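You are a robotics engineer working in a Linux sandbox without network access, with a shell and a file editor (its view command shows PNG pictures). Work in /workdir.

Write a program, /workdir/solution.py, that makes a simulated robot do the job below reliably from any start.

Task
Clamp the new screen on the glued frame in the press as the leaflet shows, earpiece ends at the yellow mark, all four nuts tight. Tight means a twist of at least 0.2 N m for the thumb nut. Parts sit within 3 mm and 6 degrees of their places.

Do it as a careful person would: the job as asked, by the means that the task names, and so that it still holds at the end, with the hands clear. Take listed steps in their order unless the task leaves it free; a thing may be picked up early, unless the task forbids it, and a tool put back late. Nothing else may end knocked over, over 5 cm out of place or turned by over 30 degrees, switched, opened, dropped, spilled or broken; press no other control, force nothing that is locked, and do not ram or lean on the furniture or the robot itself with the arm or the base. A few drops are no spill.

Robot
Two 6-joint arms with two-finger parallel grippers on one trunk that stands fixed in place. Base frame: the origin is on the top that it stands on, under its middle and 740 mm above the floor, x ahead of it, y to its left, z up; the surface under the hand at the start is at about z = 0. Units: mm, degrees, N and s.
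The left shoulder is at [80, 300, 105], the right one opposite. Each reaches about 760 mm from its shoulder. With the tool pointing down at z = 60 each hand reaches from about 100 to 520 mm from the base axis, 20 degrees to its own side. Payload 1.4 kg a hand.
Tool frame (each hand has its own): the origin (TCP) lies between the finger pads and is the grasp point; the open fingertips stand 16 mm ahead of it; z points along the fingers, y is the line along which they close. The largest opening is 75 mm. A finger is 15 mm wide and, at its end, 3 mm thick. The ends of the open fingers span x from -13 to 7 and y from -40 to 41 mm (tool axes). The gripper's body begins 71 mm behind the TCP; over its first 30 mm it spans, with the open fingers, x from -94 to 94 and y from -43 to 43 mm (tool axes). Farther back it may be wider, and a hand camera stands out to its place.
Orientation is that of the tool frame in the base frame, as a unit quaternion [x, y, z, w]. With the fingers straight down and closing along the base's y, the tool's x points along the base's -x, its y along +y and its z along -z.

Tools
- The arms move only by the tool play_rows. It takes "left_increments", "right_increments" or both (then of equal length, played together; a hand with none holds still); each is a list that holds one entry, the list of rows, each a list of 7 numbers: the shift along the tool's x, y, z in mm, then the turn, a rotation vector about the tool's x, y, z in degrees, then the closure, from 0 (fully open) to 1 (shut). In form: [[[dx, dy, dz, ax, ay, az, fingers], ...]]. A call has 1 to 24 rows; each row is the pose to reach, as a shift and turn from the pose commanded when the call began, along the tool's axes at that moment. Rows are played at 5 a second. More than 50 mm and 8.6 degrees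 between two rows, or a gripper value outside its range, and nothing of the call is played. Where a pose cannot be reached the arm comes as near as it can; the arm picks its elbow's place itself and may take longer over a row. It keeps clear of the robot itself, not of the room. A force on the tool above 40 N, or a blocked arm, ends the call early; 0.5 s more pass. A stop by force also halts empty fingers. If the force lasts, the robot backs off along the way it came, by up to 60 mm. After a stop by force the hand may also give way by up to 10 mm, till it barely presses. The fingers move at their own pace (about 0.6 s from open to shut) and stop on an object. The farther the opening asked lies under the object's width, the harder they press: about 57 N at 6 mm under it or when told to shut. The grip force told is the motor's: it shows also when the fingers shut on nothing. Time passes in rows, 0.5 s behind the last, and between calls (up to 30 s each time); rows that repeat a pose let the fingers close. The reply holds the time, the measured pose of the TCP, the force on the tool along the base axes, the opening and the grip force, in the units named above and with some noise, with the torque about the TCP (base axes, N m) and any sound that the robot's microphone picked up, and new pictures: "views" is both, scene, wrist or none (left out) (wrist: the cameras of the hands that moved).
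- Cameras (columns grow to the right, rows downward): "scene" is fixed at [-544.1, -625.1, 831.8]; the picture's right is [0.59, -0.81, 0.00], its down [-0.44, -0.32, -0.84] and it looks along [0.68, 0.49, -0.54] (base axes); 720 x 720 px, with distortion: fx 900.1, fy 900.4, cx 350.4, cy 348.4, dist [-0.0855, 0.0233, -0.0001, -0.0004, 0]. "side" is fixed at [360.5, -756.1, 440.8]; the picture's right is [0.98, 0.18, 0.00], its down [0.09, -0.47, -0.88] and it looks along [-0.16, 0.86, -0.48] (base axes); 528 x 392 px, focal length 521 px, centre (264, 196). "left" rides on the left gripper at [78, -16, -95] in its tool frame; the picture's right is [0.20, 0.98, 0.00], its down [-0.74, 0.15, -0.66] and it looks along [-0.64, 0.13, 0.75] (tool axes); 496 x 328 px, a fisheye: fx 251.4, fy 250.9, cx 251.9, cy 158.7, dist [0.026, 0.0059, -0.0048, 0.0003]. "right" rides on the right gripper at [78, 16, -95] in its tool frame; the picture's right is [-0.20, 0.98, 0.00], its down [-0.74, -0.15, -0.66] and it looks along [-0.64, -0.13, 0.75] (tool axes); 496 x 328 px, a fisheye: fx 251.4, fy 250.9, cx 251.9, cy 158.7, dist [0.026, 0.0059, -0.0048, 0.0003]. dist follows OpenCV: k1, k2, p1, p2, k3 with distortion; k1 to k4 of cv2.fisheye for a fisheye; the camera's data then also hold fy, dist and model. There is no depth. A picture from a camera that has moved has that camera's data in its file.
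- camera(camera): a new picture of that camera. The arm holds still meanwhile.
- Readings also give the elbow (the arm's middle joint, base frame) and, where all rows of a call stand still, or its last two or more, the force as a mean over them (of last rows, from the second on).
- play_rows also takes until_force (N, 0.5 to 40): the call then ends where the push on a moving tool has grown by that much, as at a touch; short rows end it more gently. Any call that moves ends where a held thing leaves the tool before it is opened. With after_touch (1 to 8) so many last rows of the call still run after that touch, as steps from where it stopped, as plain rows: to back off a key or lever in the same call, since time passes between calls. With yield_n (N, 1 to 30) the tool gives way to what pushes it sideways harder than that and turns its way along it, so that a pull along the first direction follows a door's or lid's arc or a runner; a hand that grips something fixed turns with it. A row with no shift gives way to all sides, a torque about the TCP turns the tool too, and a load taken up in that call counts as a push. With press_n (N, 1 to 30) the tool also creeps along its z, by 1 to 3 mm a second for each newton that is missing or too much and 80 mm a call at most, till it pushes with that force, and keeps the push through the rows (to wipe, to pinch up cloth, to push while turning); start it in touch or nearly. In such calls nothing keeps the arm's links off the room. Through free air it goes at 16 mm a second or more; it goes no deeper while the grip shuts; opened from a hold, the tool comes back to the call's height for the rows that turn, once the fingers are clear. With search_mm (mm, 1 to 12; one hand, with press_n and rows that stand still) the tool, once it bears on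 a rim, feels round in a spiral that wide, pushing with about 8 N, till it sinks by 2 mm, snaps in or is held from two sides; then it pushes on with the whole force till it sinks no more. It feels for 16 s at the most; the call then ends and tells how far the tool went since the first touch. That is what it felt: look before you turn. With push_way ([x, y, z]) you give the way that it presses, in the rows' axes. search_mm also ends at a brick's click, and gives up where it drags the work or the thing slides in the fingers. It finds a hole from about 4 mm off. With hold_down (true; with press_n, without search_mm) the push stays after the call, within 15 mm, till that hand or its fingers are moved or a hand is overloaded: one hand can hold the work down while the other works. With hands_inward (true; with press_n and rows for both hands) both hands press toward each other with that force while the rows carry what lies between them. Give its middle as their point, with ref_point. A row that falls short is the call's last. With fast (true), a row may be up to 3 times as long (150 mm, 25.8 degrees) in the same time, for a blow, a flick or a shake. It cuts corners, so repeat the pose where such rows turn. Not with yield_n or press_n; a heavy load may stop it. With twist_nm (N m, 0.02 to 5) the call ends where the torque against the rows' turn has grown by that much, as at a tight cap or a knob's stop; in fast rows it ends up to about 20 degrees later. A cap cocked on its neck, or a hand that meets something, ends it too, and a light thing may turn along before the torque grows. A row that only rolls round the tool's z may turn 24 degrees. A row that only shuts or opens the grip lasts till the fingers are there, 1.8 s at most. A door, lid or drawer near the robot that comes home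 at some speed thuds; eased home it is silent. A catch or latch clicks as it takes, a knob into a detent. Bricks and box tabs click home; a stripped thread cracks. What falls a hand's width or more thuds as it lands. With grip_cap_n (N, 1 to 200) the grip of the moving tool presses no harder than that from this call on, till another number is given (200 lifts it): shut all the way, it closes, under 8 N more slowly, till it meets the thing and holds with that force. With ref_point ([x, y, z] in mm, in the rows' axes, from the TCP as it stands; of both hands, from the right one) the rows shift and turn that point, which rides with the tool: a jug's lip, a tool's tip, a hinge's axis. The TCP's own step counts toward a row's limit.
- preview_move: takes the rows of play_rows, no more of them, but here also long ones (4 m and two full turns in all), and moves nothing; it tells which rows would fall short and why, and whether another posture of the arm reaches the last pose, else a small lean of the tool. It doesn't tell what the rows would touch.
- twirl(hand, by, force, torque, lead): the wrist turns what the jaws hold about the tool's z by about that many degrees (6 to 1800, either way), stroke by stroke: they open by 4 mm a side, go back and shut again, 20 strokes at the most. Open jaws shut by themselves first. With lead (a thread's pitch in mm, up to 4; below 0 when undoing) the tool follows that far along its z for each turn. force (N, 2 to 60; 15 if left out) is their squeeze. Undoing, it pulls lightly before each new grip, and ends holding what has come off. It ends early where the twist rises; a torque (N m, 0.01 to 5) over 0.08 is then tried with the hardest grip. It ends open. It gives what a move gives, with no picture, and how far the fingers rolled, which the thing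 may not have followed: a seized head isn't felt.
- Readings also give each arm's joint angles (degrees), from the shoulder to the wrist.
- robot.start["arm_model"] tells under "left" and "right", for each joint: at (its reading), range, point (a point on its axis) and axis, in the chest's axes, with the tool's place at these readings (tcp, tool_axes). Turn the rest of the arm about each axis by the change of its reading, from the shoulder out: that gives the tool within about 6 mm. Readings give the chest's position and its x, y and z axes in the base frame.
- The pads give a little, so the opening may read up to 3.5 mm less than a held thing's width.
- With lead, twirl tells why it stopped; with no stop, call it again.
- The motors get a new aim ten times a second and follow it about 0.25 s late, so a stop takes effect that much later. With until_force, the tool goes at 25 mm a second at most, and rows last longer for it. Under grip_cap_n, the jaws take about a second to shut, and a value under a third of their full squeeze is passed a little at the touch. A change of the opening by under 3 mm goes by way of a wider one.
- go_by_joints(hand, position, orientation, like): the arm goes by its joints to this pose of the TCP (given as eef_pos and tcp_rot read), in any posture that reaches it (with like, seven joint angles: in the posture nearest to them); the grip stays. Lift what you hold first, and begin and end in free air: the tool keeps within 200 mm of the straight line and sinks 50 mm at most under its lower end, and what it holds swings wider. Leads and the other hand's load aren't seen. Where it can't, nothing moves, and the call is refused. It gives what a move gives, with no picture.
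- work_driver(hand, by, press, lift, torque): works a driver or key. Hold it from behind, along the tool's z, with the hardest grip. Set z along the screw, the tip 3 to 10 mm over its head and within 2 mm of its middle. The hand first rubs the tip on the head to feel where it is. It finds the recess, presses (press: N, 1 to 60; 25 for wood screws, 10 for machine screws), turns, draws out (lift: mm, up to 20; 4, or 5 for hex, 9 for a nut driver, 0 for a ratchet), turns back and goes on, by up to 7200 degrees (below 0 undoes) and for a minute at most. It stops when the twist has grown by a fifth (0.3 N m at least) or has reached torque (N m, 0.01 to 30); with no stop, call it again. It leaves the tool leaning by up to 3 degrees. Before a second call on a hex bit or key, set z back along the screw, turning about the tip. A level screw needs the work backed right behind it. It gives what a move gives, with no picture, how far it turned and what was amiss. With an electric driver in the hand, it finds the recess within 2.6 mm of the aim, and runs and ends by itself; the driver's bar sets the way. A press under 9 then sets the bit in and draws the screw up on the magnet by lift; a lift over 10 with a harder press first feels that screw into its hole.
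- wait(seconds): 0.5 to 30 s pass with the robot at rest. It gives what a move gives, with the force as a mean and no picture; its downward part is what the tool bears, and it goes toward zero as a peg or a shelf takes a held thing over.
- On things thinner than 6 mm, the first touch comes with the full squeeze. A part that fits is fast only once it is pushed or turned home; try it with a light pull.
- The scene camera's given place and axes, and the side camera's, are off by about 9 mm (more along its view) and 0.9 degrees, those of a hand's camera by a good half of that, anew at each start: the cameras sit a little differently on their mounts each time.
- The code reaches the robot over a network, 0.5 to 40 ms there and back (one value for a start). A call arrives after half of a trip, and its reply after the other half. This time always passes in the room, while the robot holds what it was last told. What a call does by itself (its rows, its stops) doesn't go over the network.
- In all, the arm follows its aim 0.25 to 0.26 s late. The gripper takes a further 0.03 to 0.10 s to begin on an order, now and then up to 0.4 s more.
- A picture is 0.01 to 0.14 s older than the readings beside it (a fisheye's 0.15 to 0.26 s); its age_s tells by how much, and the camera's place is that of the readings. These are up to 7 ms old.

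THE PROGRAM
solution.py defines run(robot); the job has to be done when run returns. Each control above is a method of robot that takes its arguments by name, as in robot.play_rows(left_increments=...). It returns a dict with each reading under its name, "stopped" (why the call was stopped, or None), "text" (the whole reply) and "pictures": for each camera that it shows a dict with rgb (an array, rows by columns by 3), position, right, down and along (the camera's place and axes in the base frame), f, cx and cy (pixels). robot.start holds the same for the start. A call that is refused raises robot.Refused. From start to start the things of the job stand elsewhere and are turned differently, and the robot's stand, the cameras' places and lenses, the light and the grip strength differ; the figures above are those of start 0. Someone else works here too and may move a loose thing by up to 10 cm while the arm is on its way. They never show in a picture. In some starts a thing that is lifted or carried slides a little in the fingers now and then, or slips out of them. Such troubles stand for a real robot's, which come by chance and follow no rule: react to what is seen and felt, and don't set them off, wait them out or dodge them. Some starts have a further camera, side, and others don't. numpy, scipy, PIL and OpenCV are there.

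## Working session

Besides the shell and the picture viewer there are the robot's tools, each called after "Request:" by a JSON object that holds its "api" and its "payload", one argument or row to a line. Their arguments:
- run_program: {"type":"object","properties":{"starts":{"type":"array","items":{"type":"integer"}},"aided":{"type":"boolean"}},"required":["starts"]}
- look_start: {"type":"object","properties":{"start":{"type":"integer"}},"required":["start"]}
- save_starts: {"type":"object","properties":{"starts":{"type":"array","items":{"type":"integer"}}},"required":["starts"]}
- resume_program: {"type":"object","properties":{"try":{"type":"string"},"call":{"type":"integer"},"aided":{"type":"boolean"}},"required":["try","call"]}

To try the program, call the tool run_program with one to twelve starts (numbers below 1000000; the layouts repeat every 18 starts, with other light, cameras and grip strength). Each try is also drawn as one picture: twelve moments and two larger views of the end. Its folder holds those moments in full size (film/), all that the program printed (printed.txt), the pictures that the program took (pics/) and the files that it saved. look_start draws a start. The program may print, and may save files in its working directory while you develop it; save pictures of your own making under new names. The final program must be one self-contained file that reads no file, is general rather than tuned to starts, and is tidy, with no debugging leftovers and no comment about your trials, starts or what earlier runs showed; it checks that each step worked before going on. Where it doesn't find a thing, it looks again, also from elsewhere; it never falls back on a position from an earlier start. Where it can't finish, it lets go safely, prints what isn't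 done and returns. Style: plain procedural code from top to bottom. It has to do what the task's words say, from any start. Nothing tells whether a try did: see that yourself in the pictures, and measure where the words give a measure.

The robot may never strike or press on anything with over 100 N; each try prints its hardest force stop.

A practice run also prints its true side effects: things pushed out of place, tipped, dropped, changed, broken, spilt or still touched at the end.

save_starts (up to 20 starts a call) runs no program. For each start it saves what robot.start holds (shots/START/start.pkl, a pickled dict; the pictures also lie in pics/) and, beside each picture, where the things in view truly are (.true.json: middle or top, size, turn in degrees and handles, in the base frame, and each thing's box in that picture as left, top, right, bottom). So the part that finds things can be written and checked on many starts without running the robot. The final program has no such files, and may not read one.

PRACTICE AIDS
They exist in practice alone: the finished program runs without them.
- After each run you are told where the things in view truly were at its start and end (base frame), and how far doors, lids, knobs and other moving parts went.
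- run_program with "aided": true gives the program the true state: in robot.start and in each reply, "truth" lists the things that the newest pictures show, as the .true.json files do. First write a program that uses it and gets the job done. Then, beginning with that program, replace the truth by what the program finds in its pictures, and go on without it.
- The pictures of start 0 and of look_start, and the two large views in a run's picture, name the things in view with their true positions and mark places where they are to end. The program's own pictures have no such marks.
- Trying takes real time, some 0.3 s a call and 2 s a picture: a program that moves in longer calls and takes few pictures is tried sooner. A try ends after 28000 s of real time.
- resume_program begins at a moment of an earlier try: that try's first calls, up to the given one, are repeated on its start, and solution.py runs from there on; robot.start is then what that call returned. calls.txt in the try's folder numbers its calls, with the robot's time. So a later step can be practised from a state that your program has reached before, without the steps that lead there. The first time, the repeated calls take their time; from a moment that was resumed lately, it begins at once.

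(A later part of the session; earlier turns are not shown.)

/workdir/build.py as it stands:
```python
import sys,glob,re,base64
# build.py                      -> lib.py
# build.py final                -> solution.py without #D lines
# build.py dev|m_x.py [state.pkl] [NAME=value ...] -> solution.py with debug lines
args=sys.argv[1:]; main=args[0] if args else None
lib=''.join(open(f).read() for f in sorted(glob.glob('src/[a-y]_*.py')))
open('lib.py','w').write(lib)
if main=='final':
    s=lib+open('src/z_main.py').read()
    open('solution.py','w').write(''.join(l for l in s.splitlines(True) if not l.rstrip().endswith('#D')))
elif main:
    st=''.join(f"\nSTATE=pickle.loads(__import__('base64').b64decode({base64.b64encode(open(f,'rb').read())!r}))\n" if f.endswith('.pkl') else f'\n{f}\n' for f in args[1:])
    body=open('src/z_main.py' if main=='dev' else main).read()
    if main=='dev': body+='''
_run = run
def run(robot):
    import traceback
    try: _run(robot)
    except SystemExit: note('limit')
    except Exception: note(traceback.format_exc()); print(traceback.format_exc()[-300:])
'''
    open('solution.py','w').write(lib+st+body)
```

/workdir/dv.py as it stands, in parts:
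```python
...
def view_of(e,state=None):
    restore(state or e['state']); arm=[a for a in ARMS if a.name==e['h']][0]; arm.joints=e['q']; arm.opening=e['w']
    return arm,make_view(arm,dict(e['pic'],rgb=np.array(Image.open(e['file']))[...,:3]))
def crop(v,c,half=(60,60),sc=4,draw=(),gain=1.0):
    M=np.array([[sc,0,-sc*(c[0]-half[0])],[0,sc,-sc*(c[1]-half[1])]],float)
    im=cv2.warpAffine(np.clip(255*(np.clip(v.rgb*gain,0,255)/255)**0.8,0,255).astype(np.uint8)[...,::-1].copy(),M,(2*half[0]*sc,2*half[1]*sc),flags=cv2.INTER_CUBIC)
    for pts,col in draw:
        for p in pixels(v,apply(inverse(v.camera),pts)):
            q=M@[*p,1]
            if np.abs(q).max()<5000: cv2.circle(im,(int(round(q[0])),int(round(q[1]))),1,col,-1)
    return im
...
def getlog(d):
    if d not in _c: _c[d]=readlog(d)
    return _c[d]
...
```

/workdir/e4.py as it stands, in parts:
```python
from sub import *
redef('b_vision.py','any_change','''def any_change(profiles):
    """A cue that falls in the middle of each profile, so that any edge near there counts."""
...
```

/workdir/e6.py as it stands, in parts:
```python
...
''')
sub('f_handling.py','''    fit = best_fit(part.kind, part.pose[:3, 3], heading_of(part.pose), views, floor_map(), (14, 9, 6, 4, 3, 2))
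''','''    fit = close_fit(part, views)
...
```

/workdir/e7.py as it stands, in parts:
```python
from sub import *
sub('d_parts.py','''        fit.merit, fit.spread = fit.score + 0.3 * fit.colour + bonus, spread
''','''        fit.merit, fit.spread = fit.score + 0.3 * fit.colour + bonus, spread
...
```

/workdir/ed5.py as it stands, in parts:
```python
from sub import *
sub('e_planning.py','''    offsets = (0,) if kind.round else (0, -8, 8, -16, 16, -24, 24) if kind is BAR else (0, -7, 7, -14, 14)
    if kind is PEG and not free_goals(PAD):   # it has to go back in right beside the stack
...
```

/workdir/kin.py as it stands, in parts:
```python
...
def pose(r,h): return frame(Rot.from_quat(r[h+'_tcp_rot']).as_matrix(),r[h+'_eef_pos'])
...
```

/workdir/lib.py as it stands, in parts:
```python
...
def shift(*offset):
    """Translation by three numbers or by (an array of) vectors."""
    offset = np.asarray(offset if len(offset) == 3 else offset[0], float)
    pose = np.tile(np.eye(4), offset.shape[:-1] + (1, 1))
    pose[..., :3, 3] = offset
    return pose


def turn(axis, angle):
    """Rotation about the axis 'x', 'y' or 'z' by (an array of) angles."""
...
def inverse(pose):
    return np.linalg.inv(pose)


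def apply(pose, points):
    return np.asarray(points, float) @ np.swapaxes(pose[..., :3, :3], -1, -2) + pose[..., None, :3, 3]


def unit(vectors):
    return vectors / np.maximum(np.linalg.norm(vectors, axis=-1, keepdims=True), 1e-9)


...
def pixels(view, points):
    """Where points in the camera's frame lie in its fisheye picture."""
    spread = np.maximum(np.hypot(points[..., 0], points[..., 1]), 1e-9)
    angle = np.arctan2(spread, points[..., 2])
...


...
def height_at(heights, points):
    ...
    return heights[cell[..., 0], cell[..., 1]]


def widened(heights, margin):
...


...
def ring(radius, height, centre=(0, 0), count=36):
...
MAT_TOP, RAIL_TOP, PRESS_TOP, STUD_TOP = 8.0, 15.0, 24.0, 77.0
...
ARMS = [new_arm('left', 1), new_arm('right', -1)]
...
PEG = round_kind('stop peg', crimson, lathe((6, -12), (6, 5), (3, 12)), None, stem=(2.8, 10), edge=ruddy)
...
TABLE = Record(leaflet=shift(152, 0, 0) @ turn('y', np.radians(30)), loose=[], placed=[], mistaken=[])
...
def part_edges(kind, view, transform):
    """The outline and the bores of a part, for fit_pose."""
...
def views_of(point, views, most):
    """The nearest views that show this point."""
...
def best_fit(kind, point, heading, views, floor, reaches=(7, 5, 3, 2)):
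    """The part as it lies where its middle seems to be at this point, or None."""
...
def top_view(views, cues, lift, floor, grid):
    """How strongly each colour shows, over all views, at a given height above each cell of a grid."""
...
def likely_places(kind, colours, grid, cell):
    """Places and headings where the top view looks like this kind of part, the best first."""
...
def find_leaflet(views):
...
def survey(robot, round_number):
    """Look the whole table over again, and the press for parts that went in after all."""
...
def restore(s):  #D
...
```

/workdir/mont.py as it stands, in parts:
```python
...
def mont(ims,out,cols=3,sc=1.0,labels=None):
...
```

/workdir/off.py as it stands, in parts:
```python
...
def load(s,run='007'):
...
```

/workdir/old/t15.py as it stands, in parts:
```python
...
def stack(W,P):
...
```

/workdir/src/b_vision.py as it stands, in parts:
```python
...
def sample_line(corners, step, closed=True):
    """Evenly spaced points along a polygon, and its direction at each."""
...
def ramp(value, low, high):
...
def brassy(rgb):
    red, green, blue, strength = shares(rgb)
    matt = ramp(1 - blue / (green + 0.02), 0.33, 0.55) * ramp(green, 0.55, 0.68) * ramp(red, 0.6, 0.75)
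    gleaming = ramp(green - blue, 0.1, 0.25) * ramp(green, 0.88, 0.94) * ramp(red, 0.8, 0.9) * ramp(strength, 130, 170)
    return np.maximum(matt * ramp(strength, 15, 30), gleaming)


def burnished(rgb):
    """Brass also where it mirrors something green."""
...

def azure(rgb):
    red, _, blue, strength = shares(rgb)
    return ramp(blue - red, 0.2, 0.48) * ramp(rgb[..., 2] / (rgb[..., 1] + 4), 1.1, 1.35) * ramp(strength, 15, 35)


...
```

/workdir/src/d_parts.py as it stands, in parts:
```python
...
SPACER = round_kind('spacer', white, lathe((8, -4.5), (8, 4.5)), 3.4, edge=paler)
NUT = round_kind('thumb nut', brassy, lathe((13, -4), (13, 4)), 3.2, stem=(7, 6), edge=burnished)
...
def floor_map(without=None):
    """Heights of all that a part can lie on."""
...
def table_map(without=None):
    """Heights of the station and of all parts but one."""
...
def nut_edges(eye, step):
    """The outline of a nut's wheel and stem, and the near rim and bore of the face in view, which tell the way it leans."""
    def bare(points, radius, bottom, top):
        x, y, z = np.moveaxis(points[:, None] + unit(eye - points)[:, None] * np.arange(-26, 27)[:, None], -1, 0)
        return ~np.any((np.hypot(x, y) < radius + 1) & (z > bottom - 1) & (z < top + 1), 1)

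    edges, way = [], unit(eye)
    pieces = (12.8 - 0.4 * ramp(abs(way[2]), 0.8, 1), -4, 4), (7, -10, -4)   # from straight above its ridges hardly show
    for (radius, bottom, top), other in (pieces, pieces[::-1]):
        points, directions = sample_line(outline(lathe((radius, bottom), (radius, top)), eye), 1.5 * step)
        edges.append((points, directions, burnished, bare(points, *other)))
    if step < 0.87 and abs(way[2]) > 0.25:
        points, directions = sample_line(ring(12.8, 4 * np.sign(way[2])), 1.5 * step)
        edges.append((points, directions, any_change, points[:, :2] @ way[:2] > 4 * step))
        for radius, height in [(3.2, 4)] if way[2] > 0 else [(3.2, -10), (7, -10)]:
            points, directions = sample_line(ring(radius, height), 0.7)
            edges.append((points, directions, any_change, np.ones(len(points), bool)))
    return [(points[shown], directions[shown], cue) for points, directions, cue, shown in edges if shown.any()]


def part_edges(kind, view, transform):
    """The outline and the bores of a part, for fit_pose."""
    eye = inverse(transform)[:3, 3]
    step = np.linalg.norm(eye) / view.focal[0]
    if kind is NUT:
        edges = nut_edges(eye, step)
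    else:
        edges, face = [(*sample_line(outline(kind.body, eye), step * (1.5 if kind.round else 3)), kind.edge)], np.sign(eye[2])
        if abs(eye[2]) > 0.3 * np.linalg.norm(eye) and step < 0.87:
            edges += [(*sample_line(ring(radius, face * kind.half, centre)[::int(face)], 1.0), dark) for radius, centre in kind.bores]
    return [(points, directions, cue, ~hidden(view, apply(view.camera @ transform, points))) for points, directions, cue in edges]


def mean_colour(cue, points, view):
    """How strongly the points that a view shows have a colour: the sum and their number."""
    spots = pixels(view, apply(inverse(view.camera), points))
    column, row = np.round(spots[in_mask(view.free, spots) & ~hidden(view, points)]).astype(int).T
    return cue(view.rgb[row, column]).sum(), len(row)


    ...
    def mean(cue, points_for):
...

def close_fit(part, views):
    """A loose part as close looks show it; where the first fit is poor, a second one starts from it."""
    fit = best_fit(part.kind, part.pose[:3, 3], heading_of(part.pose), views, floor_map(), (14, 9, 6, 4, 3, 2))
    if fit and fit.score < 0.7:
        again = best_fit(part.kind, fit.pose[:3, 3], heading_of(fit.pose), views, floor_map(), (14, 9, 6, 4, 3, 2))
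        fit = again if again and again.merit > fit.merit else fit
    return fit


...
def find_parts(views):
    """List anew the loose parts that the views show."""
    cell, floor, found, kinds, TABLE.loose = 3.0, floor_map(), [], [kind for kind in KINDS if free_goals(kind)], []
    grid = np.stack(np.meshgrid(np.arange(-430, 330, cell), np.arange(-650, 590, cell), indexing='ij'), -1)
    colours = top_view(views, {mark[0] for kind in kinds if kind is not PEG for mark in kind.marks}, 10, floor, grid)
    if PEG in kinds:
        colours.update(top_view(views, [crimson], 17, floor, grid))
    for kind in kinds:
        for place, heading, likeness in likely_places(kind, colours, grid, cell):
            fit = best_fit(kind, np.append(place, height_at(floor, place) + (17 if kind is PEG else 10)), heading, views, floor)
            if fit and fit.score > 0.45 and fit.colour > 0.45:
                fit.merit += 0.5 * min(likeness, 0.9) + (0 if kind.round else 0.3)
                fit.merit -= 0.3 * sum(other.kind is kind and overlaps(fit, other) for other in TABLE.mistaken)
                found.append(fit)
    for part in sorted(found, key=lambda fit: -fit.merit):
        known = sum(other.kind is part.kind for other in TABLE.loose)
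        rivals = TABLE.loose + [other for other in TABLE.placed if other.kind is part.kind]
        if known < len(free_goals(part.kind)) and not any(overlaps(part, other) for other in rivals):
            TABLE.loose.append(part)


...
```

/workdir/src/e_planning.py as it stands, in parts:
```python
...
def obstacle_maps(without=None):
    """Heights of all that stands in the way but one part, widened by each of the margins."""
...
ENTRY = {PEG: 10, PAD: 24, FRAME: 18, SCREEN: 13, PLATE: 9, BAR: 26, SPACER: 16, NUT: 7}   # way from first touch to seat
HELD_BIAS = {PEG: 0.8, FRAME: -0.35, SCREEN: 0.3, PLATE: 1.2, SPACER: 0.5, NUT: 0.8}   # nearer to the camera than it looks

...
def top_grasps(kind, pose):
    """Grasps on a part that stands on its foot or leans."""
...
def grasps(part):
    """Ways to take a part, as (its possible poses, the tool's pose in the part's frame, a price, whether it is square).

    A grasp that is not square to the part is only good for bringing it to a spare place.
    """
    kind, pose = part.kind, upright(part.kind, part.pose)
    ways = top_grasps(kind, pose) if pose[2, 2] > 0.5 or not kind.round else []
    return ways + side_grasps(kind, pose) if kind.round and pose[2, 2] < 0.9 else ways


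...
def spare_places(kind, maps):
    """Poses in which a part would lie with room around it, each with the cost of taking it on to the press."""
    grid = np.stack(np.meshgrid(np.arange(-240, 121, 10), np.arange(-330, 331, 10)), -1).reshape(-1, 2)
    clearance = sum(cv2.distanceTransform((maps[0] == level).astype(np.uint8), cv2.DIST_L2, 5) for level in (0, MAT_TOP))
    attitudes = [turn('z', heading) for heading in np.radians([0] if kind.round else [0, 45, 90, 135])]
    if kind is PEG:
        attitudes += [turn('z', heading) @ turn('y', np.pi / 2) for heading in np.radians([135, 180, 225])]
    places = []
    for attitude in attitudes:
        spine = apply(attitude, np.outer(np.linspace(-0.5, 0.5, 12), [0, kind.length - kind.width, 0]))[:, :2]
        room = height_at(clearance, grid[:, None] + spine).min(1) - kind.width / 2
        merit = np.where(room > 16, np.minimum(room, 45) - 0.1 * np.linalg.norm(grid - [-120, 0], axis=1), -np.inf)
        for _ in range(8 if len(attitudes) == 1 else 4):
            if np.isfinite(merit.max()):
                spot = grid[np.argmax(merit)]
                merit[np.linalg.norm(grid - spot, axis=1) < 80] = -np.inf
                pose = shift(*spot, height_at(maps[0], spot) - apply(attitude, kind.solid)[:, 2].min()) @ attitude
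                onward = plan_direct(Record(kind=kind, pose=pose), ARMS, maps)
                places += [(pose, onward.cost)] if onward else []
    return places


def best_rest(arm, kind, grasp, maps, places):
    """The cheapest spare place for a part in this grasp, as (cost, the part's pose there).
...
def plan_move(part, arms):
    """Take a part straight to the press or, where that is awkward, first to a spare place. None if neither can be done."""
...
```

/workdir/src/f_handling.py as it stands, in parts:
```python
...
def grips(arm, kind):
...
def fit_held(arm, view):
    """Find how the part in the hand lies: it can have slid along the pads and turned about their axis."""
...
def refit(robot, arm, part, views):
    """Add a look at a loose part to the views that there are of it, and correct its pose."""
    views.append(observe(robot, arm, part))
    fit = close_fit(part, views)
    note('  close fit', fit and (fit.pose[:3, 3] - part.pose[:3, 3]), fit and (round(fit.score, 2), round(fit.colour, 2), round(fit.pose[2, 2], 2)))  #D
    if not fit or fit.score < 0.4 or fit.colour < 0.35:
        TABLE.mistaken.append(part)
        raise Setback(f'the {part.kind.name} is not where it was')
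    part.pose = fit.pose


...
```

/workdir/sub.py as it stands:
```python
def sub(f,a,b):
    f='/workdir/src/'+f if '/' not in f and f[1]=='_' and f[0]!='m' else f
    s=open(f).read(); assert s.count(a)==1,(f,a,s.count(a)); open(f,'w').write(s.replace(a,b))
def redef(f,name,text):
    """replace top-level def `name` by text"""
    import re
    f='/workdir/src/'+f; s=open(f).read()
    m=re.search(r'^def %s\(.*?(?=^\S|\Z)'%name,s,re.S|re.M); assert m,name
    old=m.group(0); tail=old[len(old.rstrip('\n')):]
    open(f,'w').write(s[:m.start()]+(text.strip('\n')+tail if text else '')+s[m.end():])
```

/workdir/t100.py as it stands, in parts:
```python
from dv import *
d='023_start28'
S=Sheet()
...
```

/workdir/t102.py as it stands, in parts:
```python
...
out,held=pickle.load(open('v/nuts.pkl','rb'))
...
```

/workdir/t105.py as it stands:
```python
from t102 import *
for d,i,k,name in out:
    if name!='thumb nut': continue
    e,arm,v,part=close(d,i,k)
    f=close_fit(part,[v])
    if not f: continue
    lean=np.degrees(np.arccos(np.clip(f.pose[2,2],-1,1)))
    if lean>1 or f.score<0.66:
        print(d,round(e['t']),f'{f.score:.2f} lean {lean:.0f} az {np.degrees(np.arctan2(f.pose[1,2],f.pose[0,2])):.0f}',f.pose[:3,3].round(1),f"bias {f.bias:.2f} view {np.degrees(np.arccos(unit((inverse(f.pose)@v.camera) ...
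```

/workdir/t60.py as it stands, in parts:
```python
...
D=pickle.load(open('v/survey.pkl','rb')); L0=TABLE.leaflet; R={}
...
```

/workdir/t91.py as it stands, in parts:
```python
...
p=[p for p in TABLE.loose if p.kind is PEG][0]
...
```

View /workdir/v/a.png

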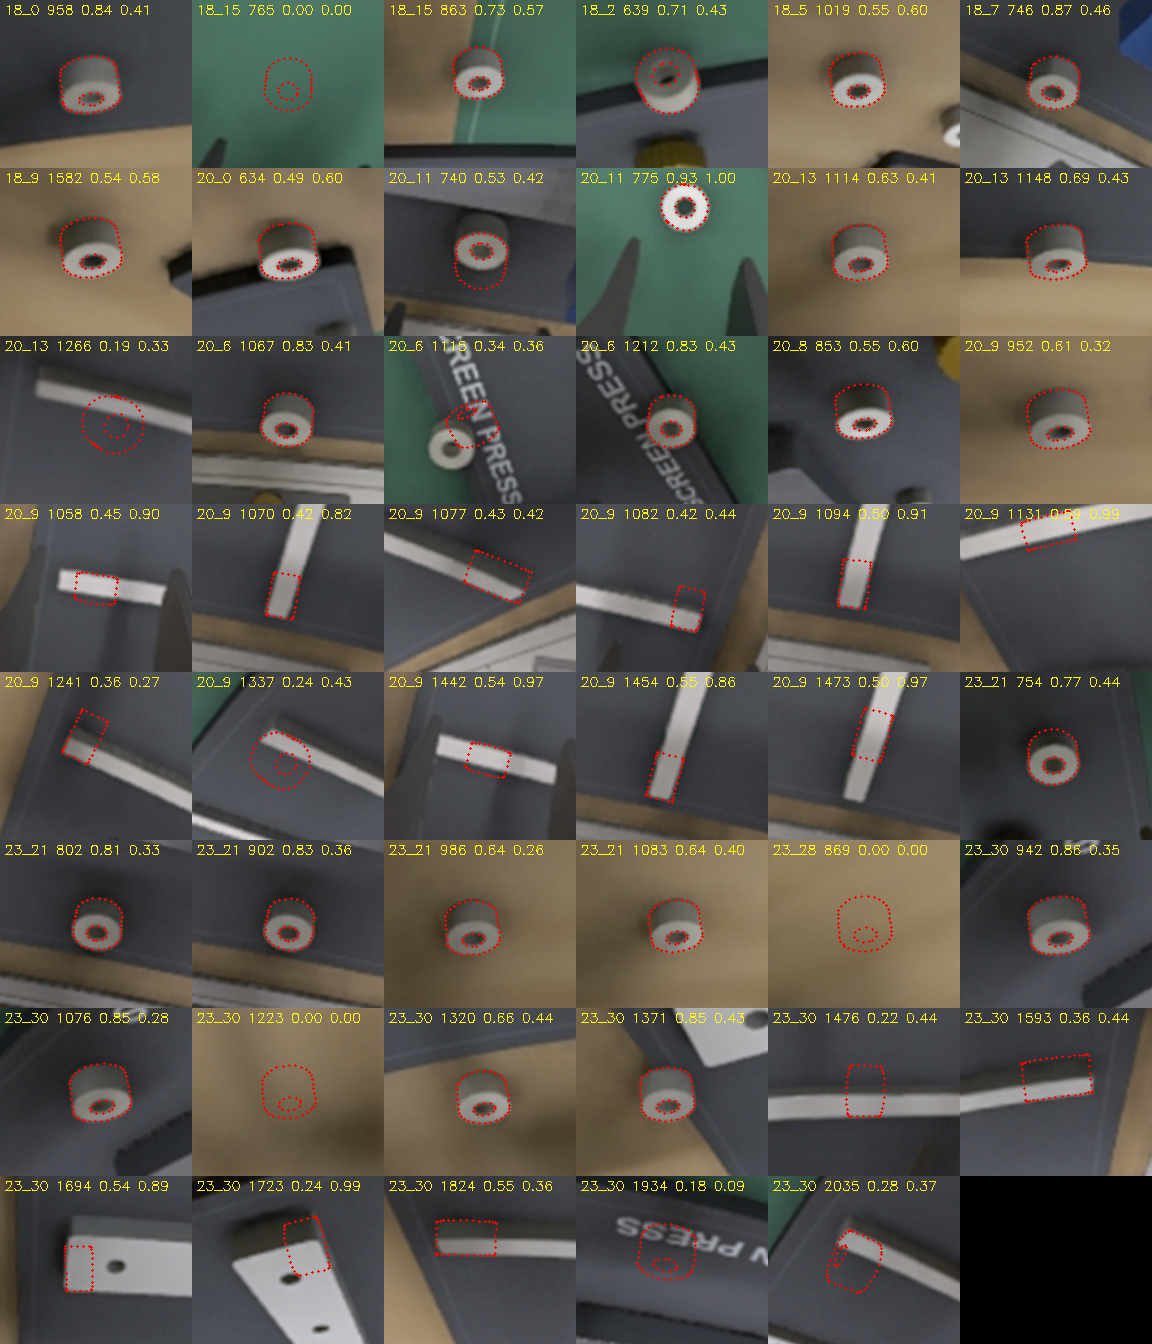

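```bash
cd /workdir && cat v/o1.txt | awk '{print $1,$2,$3,$5,$8,$9,$10,$11}' | sed 's/_start/_/' | tr '\n' ';'; cat > e8.py <<'E'
from sub import *
sub('d_parts.py','''def close_fit(''','''def convincing(fit, floor, least):
    """Whether a fit matches both outline and colour."""
    if fit and fit.kind is SPACER:   # it may lie in the shade, and the white rails and rack can look much like it
        raised_ground = height_at(floor, ring(8, 0, fit.pose[:2, 3])).max() > MAT_TOP
        return fit.score > (0.62 if raised_ground else least) and fit.score + fit.colour > 2 * least
    return fit and min(fit.score, fit.colour + 0.05) > least


def close_fit(''')
sub('d_parts.py',"if fit and fit.score > 0.45 and fit.colour > 0.45:","if convincing(fit, floor, 0.46):")
sub('f_handling.py',"if not fit or fit.score < 0.4 or fit.colour < 0.35:","if not convincing(fit, floor_map(), 0.4):")
E
python e8.py && python build.py && cat > t108.py <<'E'
from t102 import *
import importlib.util
old=open('old/src_ctx10/d_parts.py').read(); i=old.index('def part_edges'); j=old.index('def mean_colour')
ns=dict(lib.__dict__); exec(old[i:j].replace('kind.edge','brassy'),ns); new=lib.part_edges
R=[]; N=[]
lib.note=lambda *a: N.append(a)
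for d,i in held[::2]:
    e=getlog(d)[1][i]; r=[]
    for f in (ns['part_edges'],new):
        arm,v=view_of(e)
        if not grips(arm,NUT): break
        v.heights=widened(table_map(),1.5); lib.part_edges=f; fit_held(arm,v); n=N[-1]; r+=[n[3],n[6],len(n[-1]),*arm.held.pose[:3,3]]
    else: R.append(r+[np.degrees(np.arccos(unit((inverse(arm.held.pose)@arm.mount)[:3,3])[2])),d=='023_start28' and e['t']>1260])
R=np.array(R); print(len(R)); G=R[R[:,-1]==0]
print('old score',np.percentile(G[:,0],[0,5,25,50,75]),'new',np.percentile(G[:,6],[0,5,25,50,75]),'slid',(G[:,2]>0).sum(),(G[:,8]>0).sum()); print('bad',R[R[:,-1]>0][:,[0,6,7]].T)
for lo,hi in ((0,30),(30,50),(50,70),(70,120)):
    m=(G[:,12]>=lo)&(G[:,12]<hi); D=G[m,9:12]-G[m,3:6]; print(lo,m.sum(),D.mean(0),D.std(0),G[m,6].mean())
E
(OMP_NUM_THREADS=1 python t60.py > v/o2.txt 2>&1 &); OMP_NUM_THREADS=1 python t108.py
```

```text
018_15 1025 0.78 46 [-144.3 -78. 11.8] bias;018_15 1035 0.81 44 [-144.9 -77.9 12.6] bias;018_15 1040 0.81 46 [-145. -77.8 13.1] bias;018_15 1165 0.86 11 [-146.3 -366.8 12.2] bias;018_15 1169 0.78 12 [-140.7 -366. 11.5] bias;018_3 981 0.66 45 [-145.1 -138.1 11.9] bias;018_3 990 0.68 46 [-144.4 -136.2 12.5] bias;018_3 999 0.72 46 [-144.7 -137.8 11.7] bias;018_9 1721 0.76 44 [-145.9 -296.5 12.3] bias;018_9 1724 0.74 45 [-146.1 -296.9 12.3] bias;020_11 1139 0.75 11 [ -69.7 -388. 12.2];020_11 1229 0.73 11 [ -70.1 -389.5 11.3];020_11 1238 0.81 11 [ -69.8 -388.4 12.1];020_11 1300 0.71 44 [-145.5 -209.6 12.8] bias;020_13 1446 0.80 10 [-147.2 -111.7 11.4] bias;020_13 1454 0.82 11 [-146.3 -111.1 11.4] bias;020_13 1461 0.64 11 [-146.7 -111.1 10.1] bias;020_13 1464 0.73 11 [-148.1 -111.8 11.6] bias;020_15 856 0.76 45 [-144.6 -78.9 12.5] bias;020_15 963 0.94 11 [-142.6 -367.8 11.8] bias;020_4 1069 0.30 45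 [ 82.8 486.2 12.9];020_9 1765 0.78 45 [-145.1 -296.6 12.6] bias;023_21 1232 0.76 46 [-144.5 -137.2 12.6] bias;023_27 1142 0.72 44 [-145.2 -296.7 12.6] bias;023_28 1007 0.84 90 [-151. -200.3 13.1] bias;023_28 1106 0.69 44 [-143.5 -146. 11. ];023_28 1270 0.76 91 [-152.6 -201.2 13.6] bias;023_28 1633 0.81 91 [-202.1 -1.8 13.4] bias;023_28 1731 0.70 91 [-201.8 -1.7 12.6] bias;023_28 1830 0.76 91 [-202.2 -2.7 13.9] bias;023_28 1926 0.34 45 [ 54.2 532.5 12.4];023_28 2102 0.79 91 [-202.3 -3. 13.9] bias;023_34 942 0.90 11 [-130. -293.1 18.5] bias;023_35 962 0.03 0 [ -53.9 -298.8 18.;184
old score [0.3  0.47 0.69 0.75 0.81] new [0.26 0.55 0.72 0.77 0.81] slid 2 1
bad [[0.41 0.33 0.35 0.37 0.36 0.38 0.42 0.44 0.45 0.39 0.42]
 [0.2  0.21 0.25 0.22 0.3  0.31 0.31 0.34 0.28 0.31 0.32]
 [0.35 0.36 0.37 0.33 0.4  0.36 0.42 0.42 0.39 0.43 0.39]]
0 6 [ 0.56  0.06 -0.74] [0.15 0.09 0.1 ] 0.7388299894540878
30 70 [ 0.19  0.01 -0.31] [0.09 0.04 0.09] 0.758355308870366
50 76 [-0.05  0.03 -0.13] [0.2  0.06 0.19] 0.7850873169890313
70 21 [-0.32  0.02  0.1 ] [0.33 0.08 0.55] 0.5382304857350408
```

```bash
cd /workdir && cat > e9.py <<'E'
from sub import *
sub('e_planning.py','NUT: 0.8}','NUT: 0.65}')
sub('e_planning.py','''    ways = top_grasps(kind, pose) if pose[2, 2] > 0.5''','''    if kind is NUT and pose[2, 2] < -0.5:   # it lies on its back, and is to be turned over by way of its rim
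        over = turn('y', np.pi)
        return [(poses @ over, over @ grasp, *rest) for poses, grasp, *rest in top_grasps(kind, pose @ over)]
    ways = top_grasps(kind, pose) if pose[2, 2] > 0.5''')
sub('e_planning.py','''    if kind is PEG:
        attitudes += [turn('z', heading) @ turn('y', np.pi / 2) for heading in np.radians([135, 180, 225])]
''','''    if kind in (PEG, NUT):
        attitudes += [turn('z', heading) @ turn('y', np.pi / 2) for heading in np.radians([135, 180, 225] if kind is PEG else HH)]
''')
sub('e_planning.py',"range(8 if len(attitudes) == 1 else 4)","range(8 if kind.round and attitude[2, 2] > 0.5 else 4)")
E
python e9.py && python build.py && cat > t109.py <<'E'
from dv import *
lib.note=lambda *a:None
lib.HH=[0,45,90,135,180,225,270,315]
s=pickle.load(open('runs/023_start28/state_681.pkl','rb'))
for xy in [(-200,0),(-100,-150),(-180,-300),(90,-120),(0,200)]:
    restore(s); p=TABLE.loose[0]; p.pose=shift(*xy,height_at(floor_map(),np.array(xy))+4)@turn('y',np.pi)
    t=time.time(); plan=plan_move(p,ARMS)
    if not plan: print(xy,None); continue
    T=plan.pose@plan.grasp; maps=obstacle_maps(p); c,pose=best_rest(plan.arm,NUT,plan.grasp,maps,spare_places(NUT,maps)); U=pose@plan.grasp
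    print(xy,plan.arm.name,round(plan.cost,1),'tilt',np.degrees(np.arccos(-T[2,2])).round(),'rest',round(c,1),pose[:3,3].round(1),np.degrees(np.arccos(pose[2,2])).round(),np.degrees(np.arctan2(pose[1,2],pose[0,2])).round(),'tilt',np.degrees(np.arccos(-U[2,2])).round(),round(time.time()-t))
E
OMP_NUM_THREADS=1 python t109.py; cat v/o2.txt
```

```text
(-200, 0) right 16.6 tilt 48.0 rest 6.6 [-200.   -78.9   13. ] 100.0 90.0 tilt 32.0 25
(-100, -150) right 16.6 tilt 48.0 rest 6.6 [-200.   -78.9   13. ] 100.0 90.0 tilt 32.0 24
(-180, -300) right 16.6 tilt 48.0 rest 6.6 [-200.   -78.9   13. ] 100.0 90.0 tilt 32.0 24
(90, -120) right 16.9 tilt 48.0 rest 6.6 [-200.   -78.9   13. ] 100.0 90.0 tilt 32.0 25
(0, 200) left 17.2 tilt 27.0 rest 7.8 [ -69.2 -160.8   21. ] 100.0 -45.0 tilt 53.0 24
0 [6, 1, 1, 1, 1, 2, 4, 4] [0.78, 0.64, 0.65] []
2 [6, 1, 1, 1, 1, 2, 4, 4] [0.76, 0.67, 0.66] []
3 [6, 1, 1, 1, 1, 2, 4, 4] [0.68, 0.6, 0.75] []
4 [6, 1, 1, 1, 1, 2, 4, 4] [0.81, 0.59, 0.51] [('p peg', [-160, -101, 6], 7, 90, 90, (0.81))]
5 [6, 1, 1, 1, 1, 2, 4, 4] [0.76, 0.63, 0.73] []
7 [6, 1, 1, 1, 1, 2, 4, 4] [0.88, 0.7, 0.63] []
9 [6, 1, 1, 1, 1, 2, 4, 4] [0.7, 0.63, 0.54] []
10 [6, 1, 1, 1, 1, 2, 4, 4] [0.88, 0.64, 0.68] [('p peg', [132, -157, 25], 9, 0, 0, (0.92))]
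12 [6, 1, 1, 1, 1, 2, 4, 4] [0.86, 0.64, 0.72] []
14 [6, 1, 1, 1, 1, 2, 4, 3] [0.78, 0.7, 0.74] []
15 [6, 1, 1, 1, 1, 2, 4, 4] [0.8, 0.65, 0.76] []
17 [6, 1, 1, 1, 1, 2, 4, 4] [0.88, 0.61, 0.59] []
```

```bash
cd /workdir && sed -i 's/if kind is PEG else HH)/if kind is PEG else [90, 270])/' src/e_planning.py && python build.py && cat > t110.py <<'E'
from off import *
from dv import crop,mont
D=pickle.load(open('v/survey.pkl','rb')); L0=TABLE.leaflet
ims=[];lab=[]
for s in (14,4,9):
    arms,V,tr,O=D[s]; lib.ARMS[:]=arms; TABLE.leaflet=L0; TABLE.loose=[]; TABLE.placed=[]; find_leaflet(V)
    cell, floor = 3.0, floor_map()
    grid = np.stack(np.meshgrid(np.arange(-430, 330, cell), np.arange(-650, 590, cell), indexing='ij'), -1)
    colours = top_view(V, [brassy], 10, floor, grid)
    for place,h,like in likely_places(NUT,colours,grid,cell):
        t=time.time(); p=np.append(place,height_at(floor,place)+10); f=best_fit(NUT,p,h,V,floor)
        if not f: continue
        print(s,place,round(like,2),f.pose[:3,3].round(),round(np.degrees(np.arccos(f.pose[2,2]))),round(f.score,2),round(f.colour,2),round(f.merit,2),len(views_of(p,V,3)),round(time.time()-t,1))
        if like>0.45 and f.score<0.6:
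          for v in views_of(p,V,3):
            pts=np.vstack([apply(f.pose,x[0])[::2] for x in part_edges(NUT,v,inverse(v.camera)@f.pose)])
            ims.append(crop(v,pixels(v,apply(inverse(v.camera),[p]))[0],(24,21),4,[(pts,(0,0,255))])); lab.append(f"{s} {place} {f.score:.2f}")
mont(ims[:18],'v/a.png',6,1,lab[:18])
E
OMP_NUM_THREADS=1 python t110.py
```

```text
14 [-127. -137.] 0.96 [-127. -137.   18.] 0 0.74 0.96 1.11 3 0.8
14 [ -61. -368.] 0.89 [ -60. -365.   20.] 11 0.88 0.79 1.11 3 0.4
14 [ -25. -260.] 0.84 [ -25. -259.   18.] 0 0.78 0.99 1.15 3 0.3
14 [-106. -302.] 0.83 [-103. -301.   21.] 89 0.45 0.85 0.7 3 0.3
14 [ 47. 532.] 0.47 [ 41. 532.  12.] 45 0.42 0.82 0.59 2 0.2
14 [101. 541.] 0.38 [ 95. 542.  12.] 45 0.44 0.71 0.65 1 0.1
14 [ 59. 487.] 0.37 [ 53. 484.  13.] 44 0.39 0.7 0.6 3 0.3
14 [-16.  88.] 0.36 [-17.  87.  34.] 90 0.33 0.67 0.53 3 0.4
14 [-151.  514.] 0.35 [-148.  502.   13.] 90 0.45 0.63 0.64 1 0.1
14 [14. 85.] 0.34 [14. 87. 34.] 90 0.36 0.74 0.58 3 0.3
14 [-139.  568.] 0.29 [-133.  567.   12.] 45 0.33 0.61 0.46 1 0.1
14 [-139.  475.] 0.28 [-138.  474.   13.] 90 0.42 0.58 0.59 1 0.1
4 [-190. -284.] 0.98 [-190. -284.   10.] 0 0.74 1.0 1.11 3 0.3
4 [ -88. -251.] 0.94 [ -89. -251.   18.] 0 0.86 0.9 1.2 3 0.3
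4 [-193. -134.] 0.77 [-193. -132.   10.] 0 0.72 0.73 1.02 3 0.3
4 [ -85. -359.] 0.71 [ -86. -358.   22.] 90 0.36 0.51 0.51 3 0.3
4 [ 95. 496.] 0.58 [ 95. 493.  12.] 45 0.47 0.84 0.71 1 0.1
4 [ 95. 544.] 0.54 [100. 546.  12.] 45 0.51 0.79 0.75 1 0.1
4 [ 53. 487.] 0.54 [ 55. 486.  10.] 0 0.4 0.73 0.7 2 0.2
4 [ 53. 538.] 0.51 [ 56. 533.  12.] 45 0.41 0.74 0.63 2 0.2
4 [-148.  511.] 0.51 [-146.  512.   10.] 0 0.45 0.48 0.67 1 0.1
4 [-16. 577.] 0.4 [-16. 579.  13.] 45 0.41 0.54 0.57 2 0.2
4 [-130.  442.] 0.37 [-129.  442.   13.] 90 0.54 0.6 0.71 1 0.1
4 [-79. 580.] 0.37 [-77. 583.  12.] 45 0.48 0.52 0.63 1 0.1
9 [-100. -236.] 0.89 [-100. -234.   18.] 0 0.78 0.87 1.12 3 0.3
9 [-142. -296.] 0.8 [-144. -295.   14.] 45 0.83 0.9 1.08 3 0.8
9 [ -34. -329.] 0.78 [ -35. -327.   18.] 0 0.66 0.75 0.96 3 0.3
9 [ -49. -176.] 0.78 [ -50. -174.   18.] 0 0.54 0.58 0.77 3 0.3
9 [ 56. 538.] 0.61 [ 56. 537.  12.] 45 0.47 0.86 0.73 1 0.1
9 [-16. 583.] 0.39 [-13. 586.  10.] 0 0.43 0.62 0.69 1 0.1
9 [11. 82.] 0.37 [ 8. 88. 34.] 89 0.28 0.83 0.53 3 0.3
9 [-130.  574.] 0.35 [-125.  572.   12.] 45 0.42 0.7 0.6 1 0.1
9 [-19.  88.] 0.34 [-19.  89.  32.] 89 0.36 0.73 0.54 3 0.4
9 [-145.  505.] 0.32 [-143.  499.   12.] 45 0.37 0.53 0.52 1 0.1
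9 [ 65. 493.] 0.29 [ 59. 486.  13.] 45 0.39 0.59 0.56 2 0.2
9 [-46. 550.] 0.28 [-50. 551.  12.] 45 0.37 0.43 0.46 2 0.2
```

View /workdir/v/a.png

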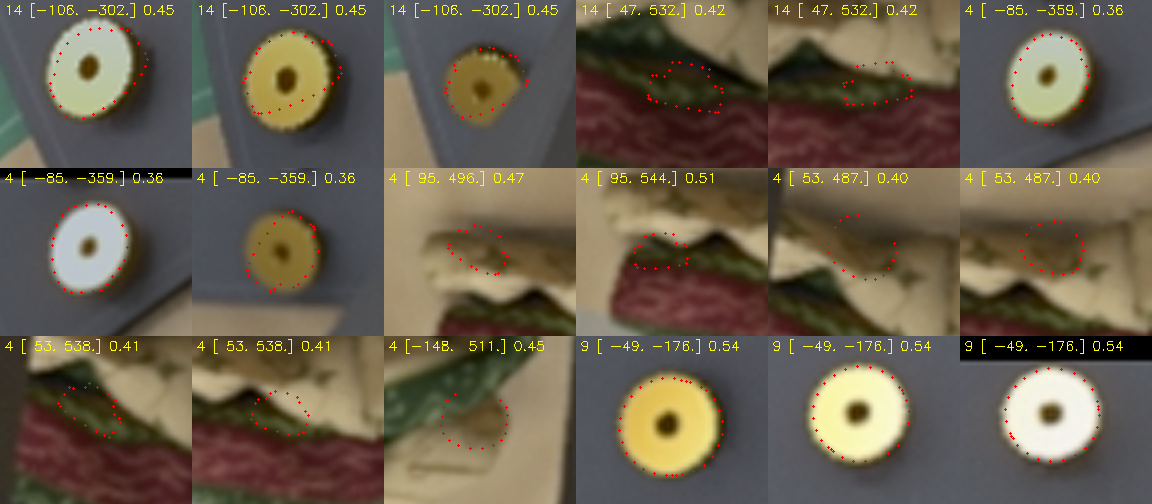

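```bash
cd /workdir && cat > e10.py <<'E'
from sub import *
sub('b_vision.py','''def azure(rgb):''','''def gleaming(rgb):
    """Brass also where it mirrors a lamp."""
    return np.maximum(burnished(rgb), ramp(rgb.min(-1), 120, 150))


def azure(rgb):''')
sub('b_vision.py','''    gleaming = ramp(green - blue''','''    lit = ramp(green - blue''')
sub('b_vision.py','''15, 30), gleaming)''','''15, 30), lit)''')
sub('d_parts.py','edges.append((points, directions, burnished,','edges.append((points, directions, gleaming,')
sub('d_parts.py','''    if step < 0.87 and abs(way[2]) > 0.25:
''','''    if step < 1.4 and abs(way[2]) > max(0.25, 0.4 * step):
''')
sub('d_parts.py','''sample_line(ring(radius, height), 0.7)
''','''sample_line(ring(radius, height), max(0.7, step))
''')
E
python e10.py && python build.py && (OMP_NUM_THREADS=1 python t105.py > v/o3.txt &); OMP_NUM_THREADS=1 python t110.py | awk '$4>0.44 || $5>0.44'; sleep 60; awk '{print $1,$2,$3,$5,$8,$9,$10,$11}' v/o3.txt | sed 's/_start/_/; s/bias//' | tr '\n' ';'
```

```text
14 [-127. -137.] 0.96 [-126. -137.   18.] 0 0.8 0.95 1.16 3 1.2
14 [ -61. -368.] 0.89 [ -60. -365.   20.] 11 0.87 0.79 1.1 3 0.6
14 [ -25. -260.] 0.84 [ -25. -259.   18.] 0 0.75 0.98 1.12 3 0.4
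14 [-106. -302.] 0.83 [-104. -300.   18.] 0 0.77 0.73 1.07 3 0.4
14 [ 47. 532.] 0.47 [ 41. 532.  12.] 45 0.42 0.82 0.59 2 0.2
14 [101. 541.] 0.38 [ 95. 542.  12.] 45 0.44 0.71 0.65 1 0.1
14 [ 59. 487.] 0.37 [ 53. 484.  13.] 44 0.39 0.7 0.6 3 0.4
14 [-16.  88.] 0.36 [-18.  87.  34.] 0 0.24 0.36 0.42 3 0.6
14 [-151.  514.] 0.35 [-148.  502.   13.] 90 0.45 0.63 0.64 1 0.1
14 [14. 85.] 0.34 [12. 87. 37.] 90 0.28 0.71 0.48 3 0.5
14 [-139.  568.] 0.29 [-133.  567.   12.] 45 0.33 0.61 0.46 1 0.1
14 [-139.  475.] 0.28 [-138.  474.   13.] 90 0.42 0.58 0.59 1 0.1
4 [-190. -284.] 0.98 [-190. -284.   10.] 0 0.76 1.0 1.13 3 0.4
4 [ -88. -251.] 0.94 [ -88. -251.   18.] 0 0.8 0.9 1.15 3 0.4
4 [-193. -134.] 0.77 [-193. -132.   10.] 0 0.74 0.72 1.03 3 0.4
4 [ -85. -359.] 0.71 [ -85. -357.   18.] 0 0.66 0.5 0.88 3 0.4
4 [ 95. 496.] 0.58 [ 95. 493.  12.] 45 0.47 0.84 0.71 1 0.1
4 [ 95. 544.] 0.54 [100. 546.  12.] 45 0.51 0.79 0.75 1 0.1
4 [ 53. 487.] 0.54 [ 55. 486.  10.] 0 0.4 0.73 0.7 2 0.2
4 [ 53. 538.] 0.51 [ 56. 533.  12.] 45 0.41 0.74 0.63 2 0.2
4 [-148.  511.] 0.51 [-146.  512.   10.] 0 0.45 0.48 0.67 1 0.1
4 [-16. 577.] 0.4 [-16. 579.  13.] 45 0.41 0.54 0.57 2 0.2
4 [-130.  442.] 0.37 [-129.  442.   13.] 90 0.53 0.61 0.71 1 0.1
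4 [-79. 580.] 0.37 [-77. 583.  12.] 45 0.48 0.52 0.63 1 0.1
9 [-100. -236.] 0.89 [-100. -234.   18.] 0 0.81 0.87 1.15 3 0.4
9 [-142. -296.] 0.8 [-144. -295.   14.] 45 0.8 0.9 1.05 3 1.2
9 [ -34. -329.] 0.78 [ -35. -326.   18.] 0 0.79 0.7 1.08 3 0.4
9 [ -49. -176.] 0.78 [ -50. -175.   18.] 0 0.78 0.58 1.03 3 0.4
9 [ 56. 538.] 0.61 [ 56. 537.  12.] 45 0.47 0.86 0.73 1 0.1
9 [-16. 583.] 0.39 [-13. 586.  10.] 0 0.43 0.62 0.69 1 0.1
9 [11. 82.] 0.37 [ 7. 88. 35.] 89 0.29 0.78 0.52 3 0.4
9 [-130.  574.] 0.35 [-125.  572.   12.] 45 0.42 0.7 0.6 1 0.1
9 [-19.  88.] 0.34 [-19.  87.  34.] 90 0.3 0.69 0.51 3 0.6
9 [-145.  505.] 0.32 [-143.  499.   12.] 45 0.37 0.53 0.52 1 0.1
9 [ 65. 493.] 0.29 [ 59. 486.  13.] 45 0.39 0.59 0.56 2 0.2
9 [-46. 550.] 0.28 [-50. 551.  12.] 45 0.37 0.43 0.46 2 0.2
```

```bash
cd /workdir && awk '{print $1,$2,$3,$5,$8,$9,$10,$11}' v/o3.txt | sed 's/_start/_/; s/bias//' | tr '\n' ';'; echo; cat t94.py; sed -n 1,60p runs/023_start14/notes.txt | tail -5; grep -n "^== call" runs/023_start14/notes.txt | head -14
```

```text
018_15 1025 0.78 46 [-144.3 -78. 11.8] ;018_15 1035 0.81 44 [-144.9 -77.9 12.6] ;018_15 1040 0.81 46 [-145. -77.8 13.1] ;018_15 1165 0.86 11 [-146.3 -366.8 12.2] ;018_15 1169 0.78 12 [-140.7 -366. 11.5] ;018_3 981 0.66 45 [-145.1 -138.1 11.9] ;018_3 990 0.68 46 [-144.4 -136.2 12.5] ;018_3 999 0.72 46 [-144.7 -137.8 11.7] ;018_9 1721 0.75 44 [-145.9 -296.6 12.2] ;018_9 1724 0.74 45 [-146.1 -296.9 12.3] ;020_11 1139 0.75 11 [ -69.7 -388. 12.2];020_11 1229 0.73 11 [ -70.1 -389.5 11.3];020_11 1238 0.81 11 [ -69.8 -388.4 12.1];020_11 1300 0.72 44 [-145.5 -209.6 12.7] ;020_13 1446 0.80 10 [-147.2 -111.7 11.4] ;020_13 1454 0.82 11 [-146.3 -111.1 11.4] ;020_13 1461 0.64 11 [-146.7 -111.1 10.1] ;020_13 1464 0.73 11 [-148.1 -111.8 11.6] ;020_15 856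 0.76 45 [-144.6 -78.9 12.5] ;020_15 963 0.94 11 [-142.6 -367.8 11.8] ;020_4 1069 0.30 45 [ 82.8 486.2 12.9];020_9 1765 0.78 45 [-145.1 -296.6 12.6] ;023_21 1232 0.76 46 [-144.5 -137.2 12.6] ;023_27 1142 0.72 44 [-145.2 -296.7 12.6] ;023_28 1007 0.84 90 [-151. -200.3 13.1] ;023_28 1106 0.69 44 [-143.5 -146. 11. ];023_28 1270 0.76 91 [-152.6 -201.2 13.6] ;023_28 1633 0.81 91 [-202.1 -1.8 13.4] ;023_28 1731 0.70 91 [-201.8 -1.7 12.6] ;023_28 1830 0.76 91 [-202.2 -2.7 13.9] ;023_28 1926 0.34 45 [ 54.2 532.5 12.4];023_28 2102 0.79 91 [-202.3 -3. 13.9] ;023_34 942 0.90 11 [-130. -293.1 18.5] ;023_35 962 0.03 0 [ -53.9 -298.8 18.;
from t55 import *
import lib,time
st('020_start14',236)
p=[p for p in TABLE.loose if p.kind is PEG][0]
for a in ARMS: a.shunned=[]
t=time.time(); pl=plan_move(p,ARMS); print(pl and (pl.arm.name,pl.opening,pl.direct,pl.cost,pl.grasp[:3,3],elbow_room(pl.arm,joints_for(pl.arm,(pl.pose@pl.grasp)[None]),pl.opening)),time.time()-t)
lib.TRACE=1
t=time.time(); pl=plan_shove(p); print(pl and (pl.arm.name,pl.way,pl.length,pl.cost),time.time()-t)
  travel right 0.5 3
  held 34 39 0.74 [ 0.31 -0.03 -0.42  0.1   0.52 -0.01] slid 0.82 [ 0.31 -0.07 -0.36  0.04  3.36 -0.01] 
  bearings 180 203 [ 0.12 -0.06  0.23] [ 0.19 -0.03  0.17]
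  settle [-0.64 -0.15  0.78] [-0.03 -0.12  0.11 -0.03 -0.1  -0.12]
  held 30 37 0.64 [ 0.14 -0.   -0.32  0.11  0.41 -0.02] slid 0.74 [-0.37 -0.05  0.43  0.07  4.28 -0.01] 
1:== call 54 t 94.0 04:40:21 cpu 10
23:== call 78 t 145.7 04:41:22 cpu 17
45:== call 104 t 196.4 04:42:15 cpu 23
67:== call 129 t 244.2 04:42:58 cpu 27
91:== call 154 t 289.7 04:43:48 cpu 31
113:== call 177 t 334.0 04:44:41 cpu 34
123:== call 185 t 334.0 04:45:02 cpu 46
133:== call 193 t 334.0 04:45:33 cpu 60
143:== call 201 t 334.0 04:45:55 cpu 73
153:== call 209 t 334.0 04:46:19 cpu 85
163:== call 217 t 334.0 04:46:45 cpu 97
173:== call 225 t 334.0 04:47:21 cpu 110
183:== call 233 t 334.0 04:47:49 cpu 124
193:== call 241 t 334.0 04:48:25 cpu 138
```

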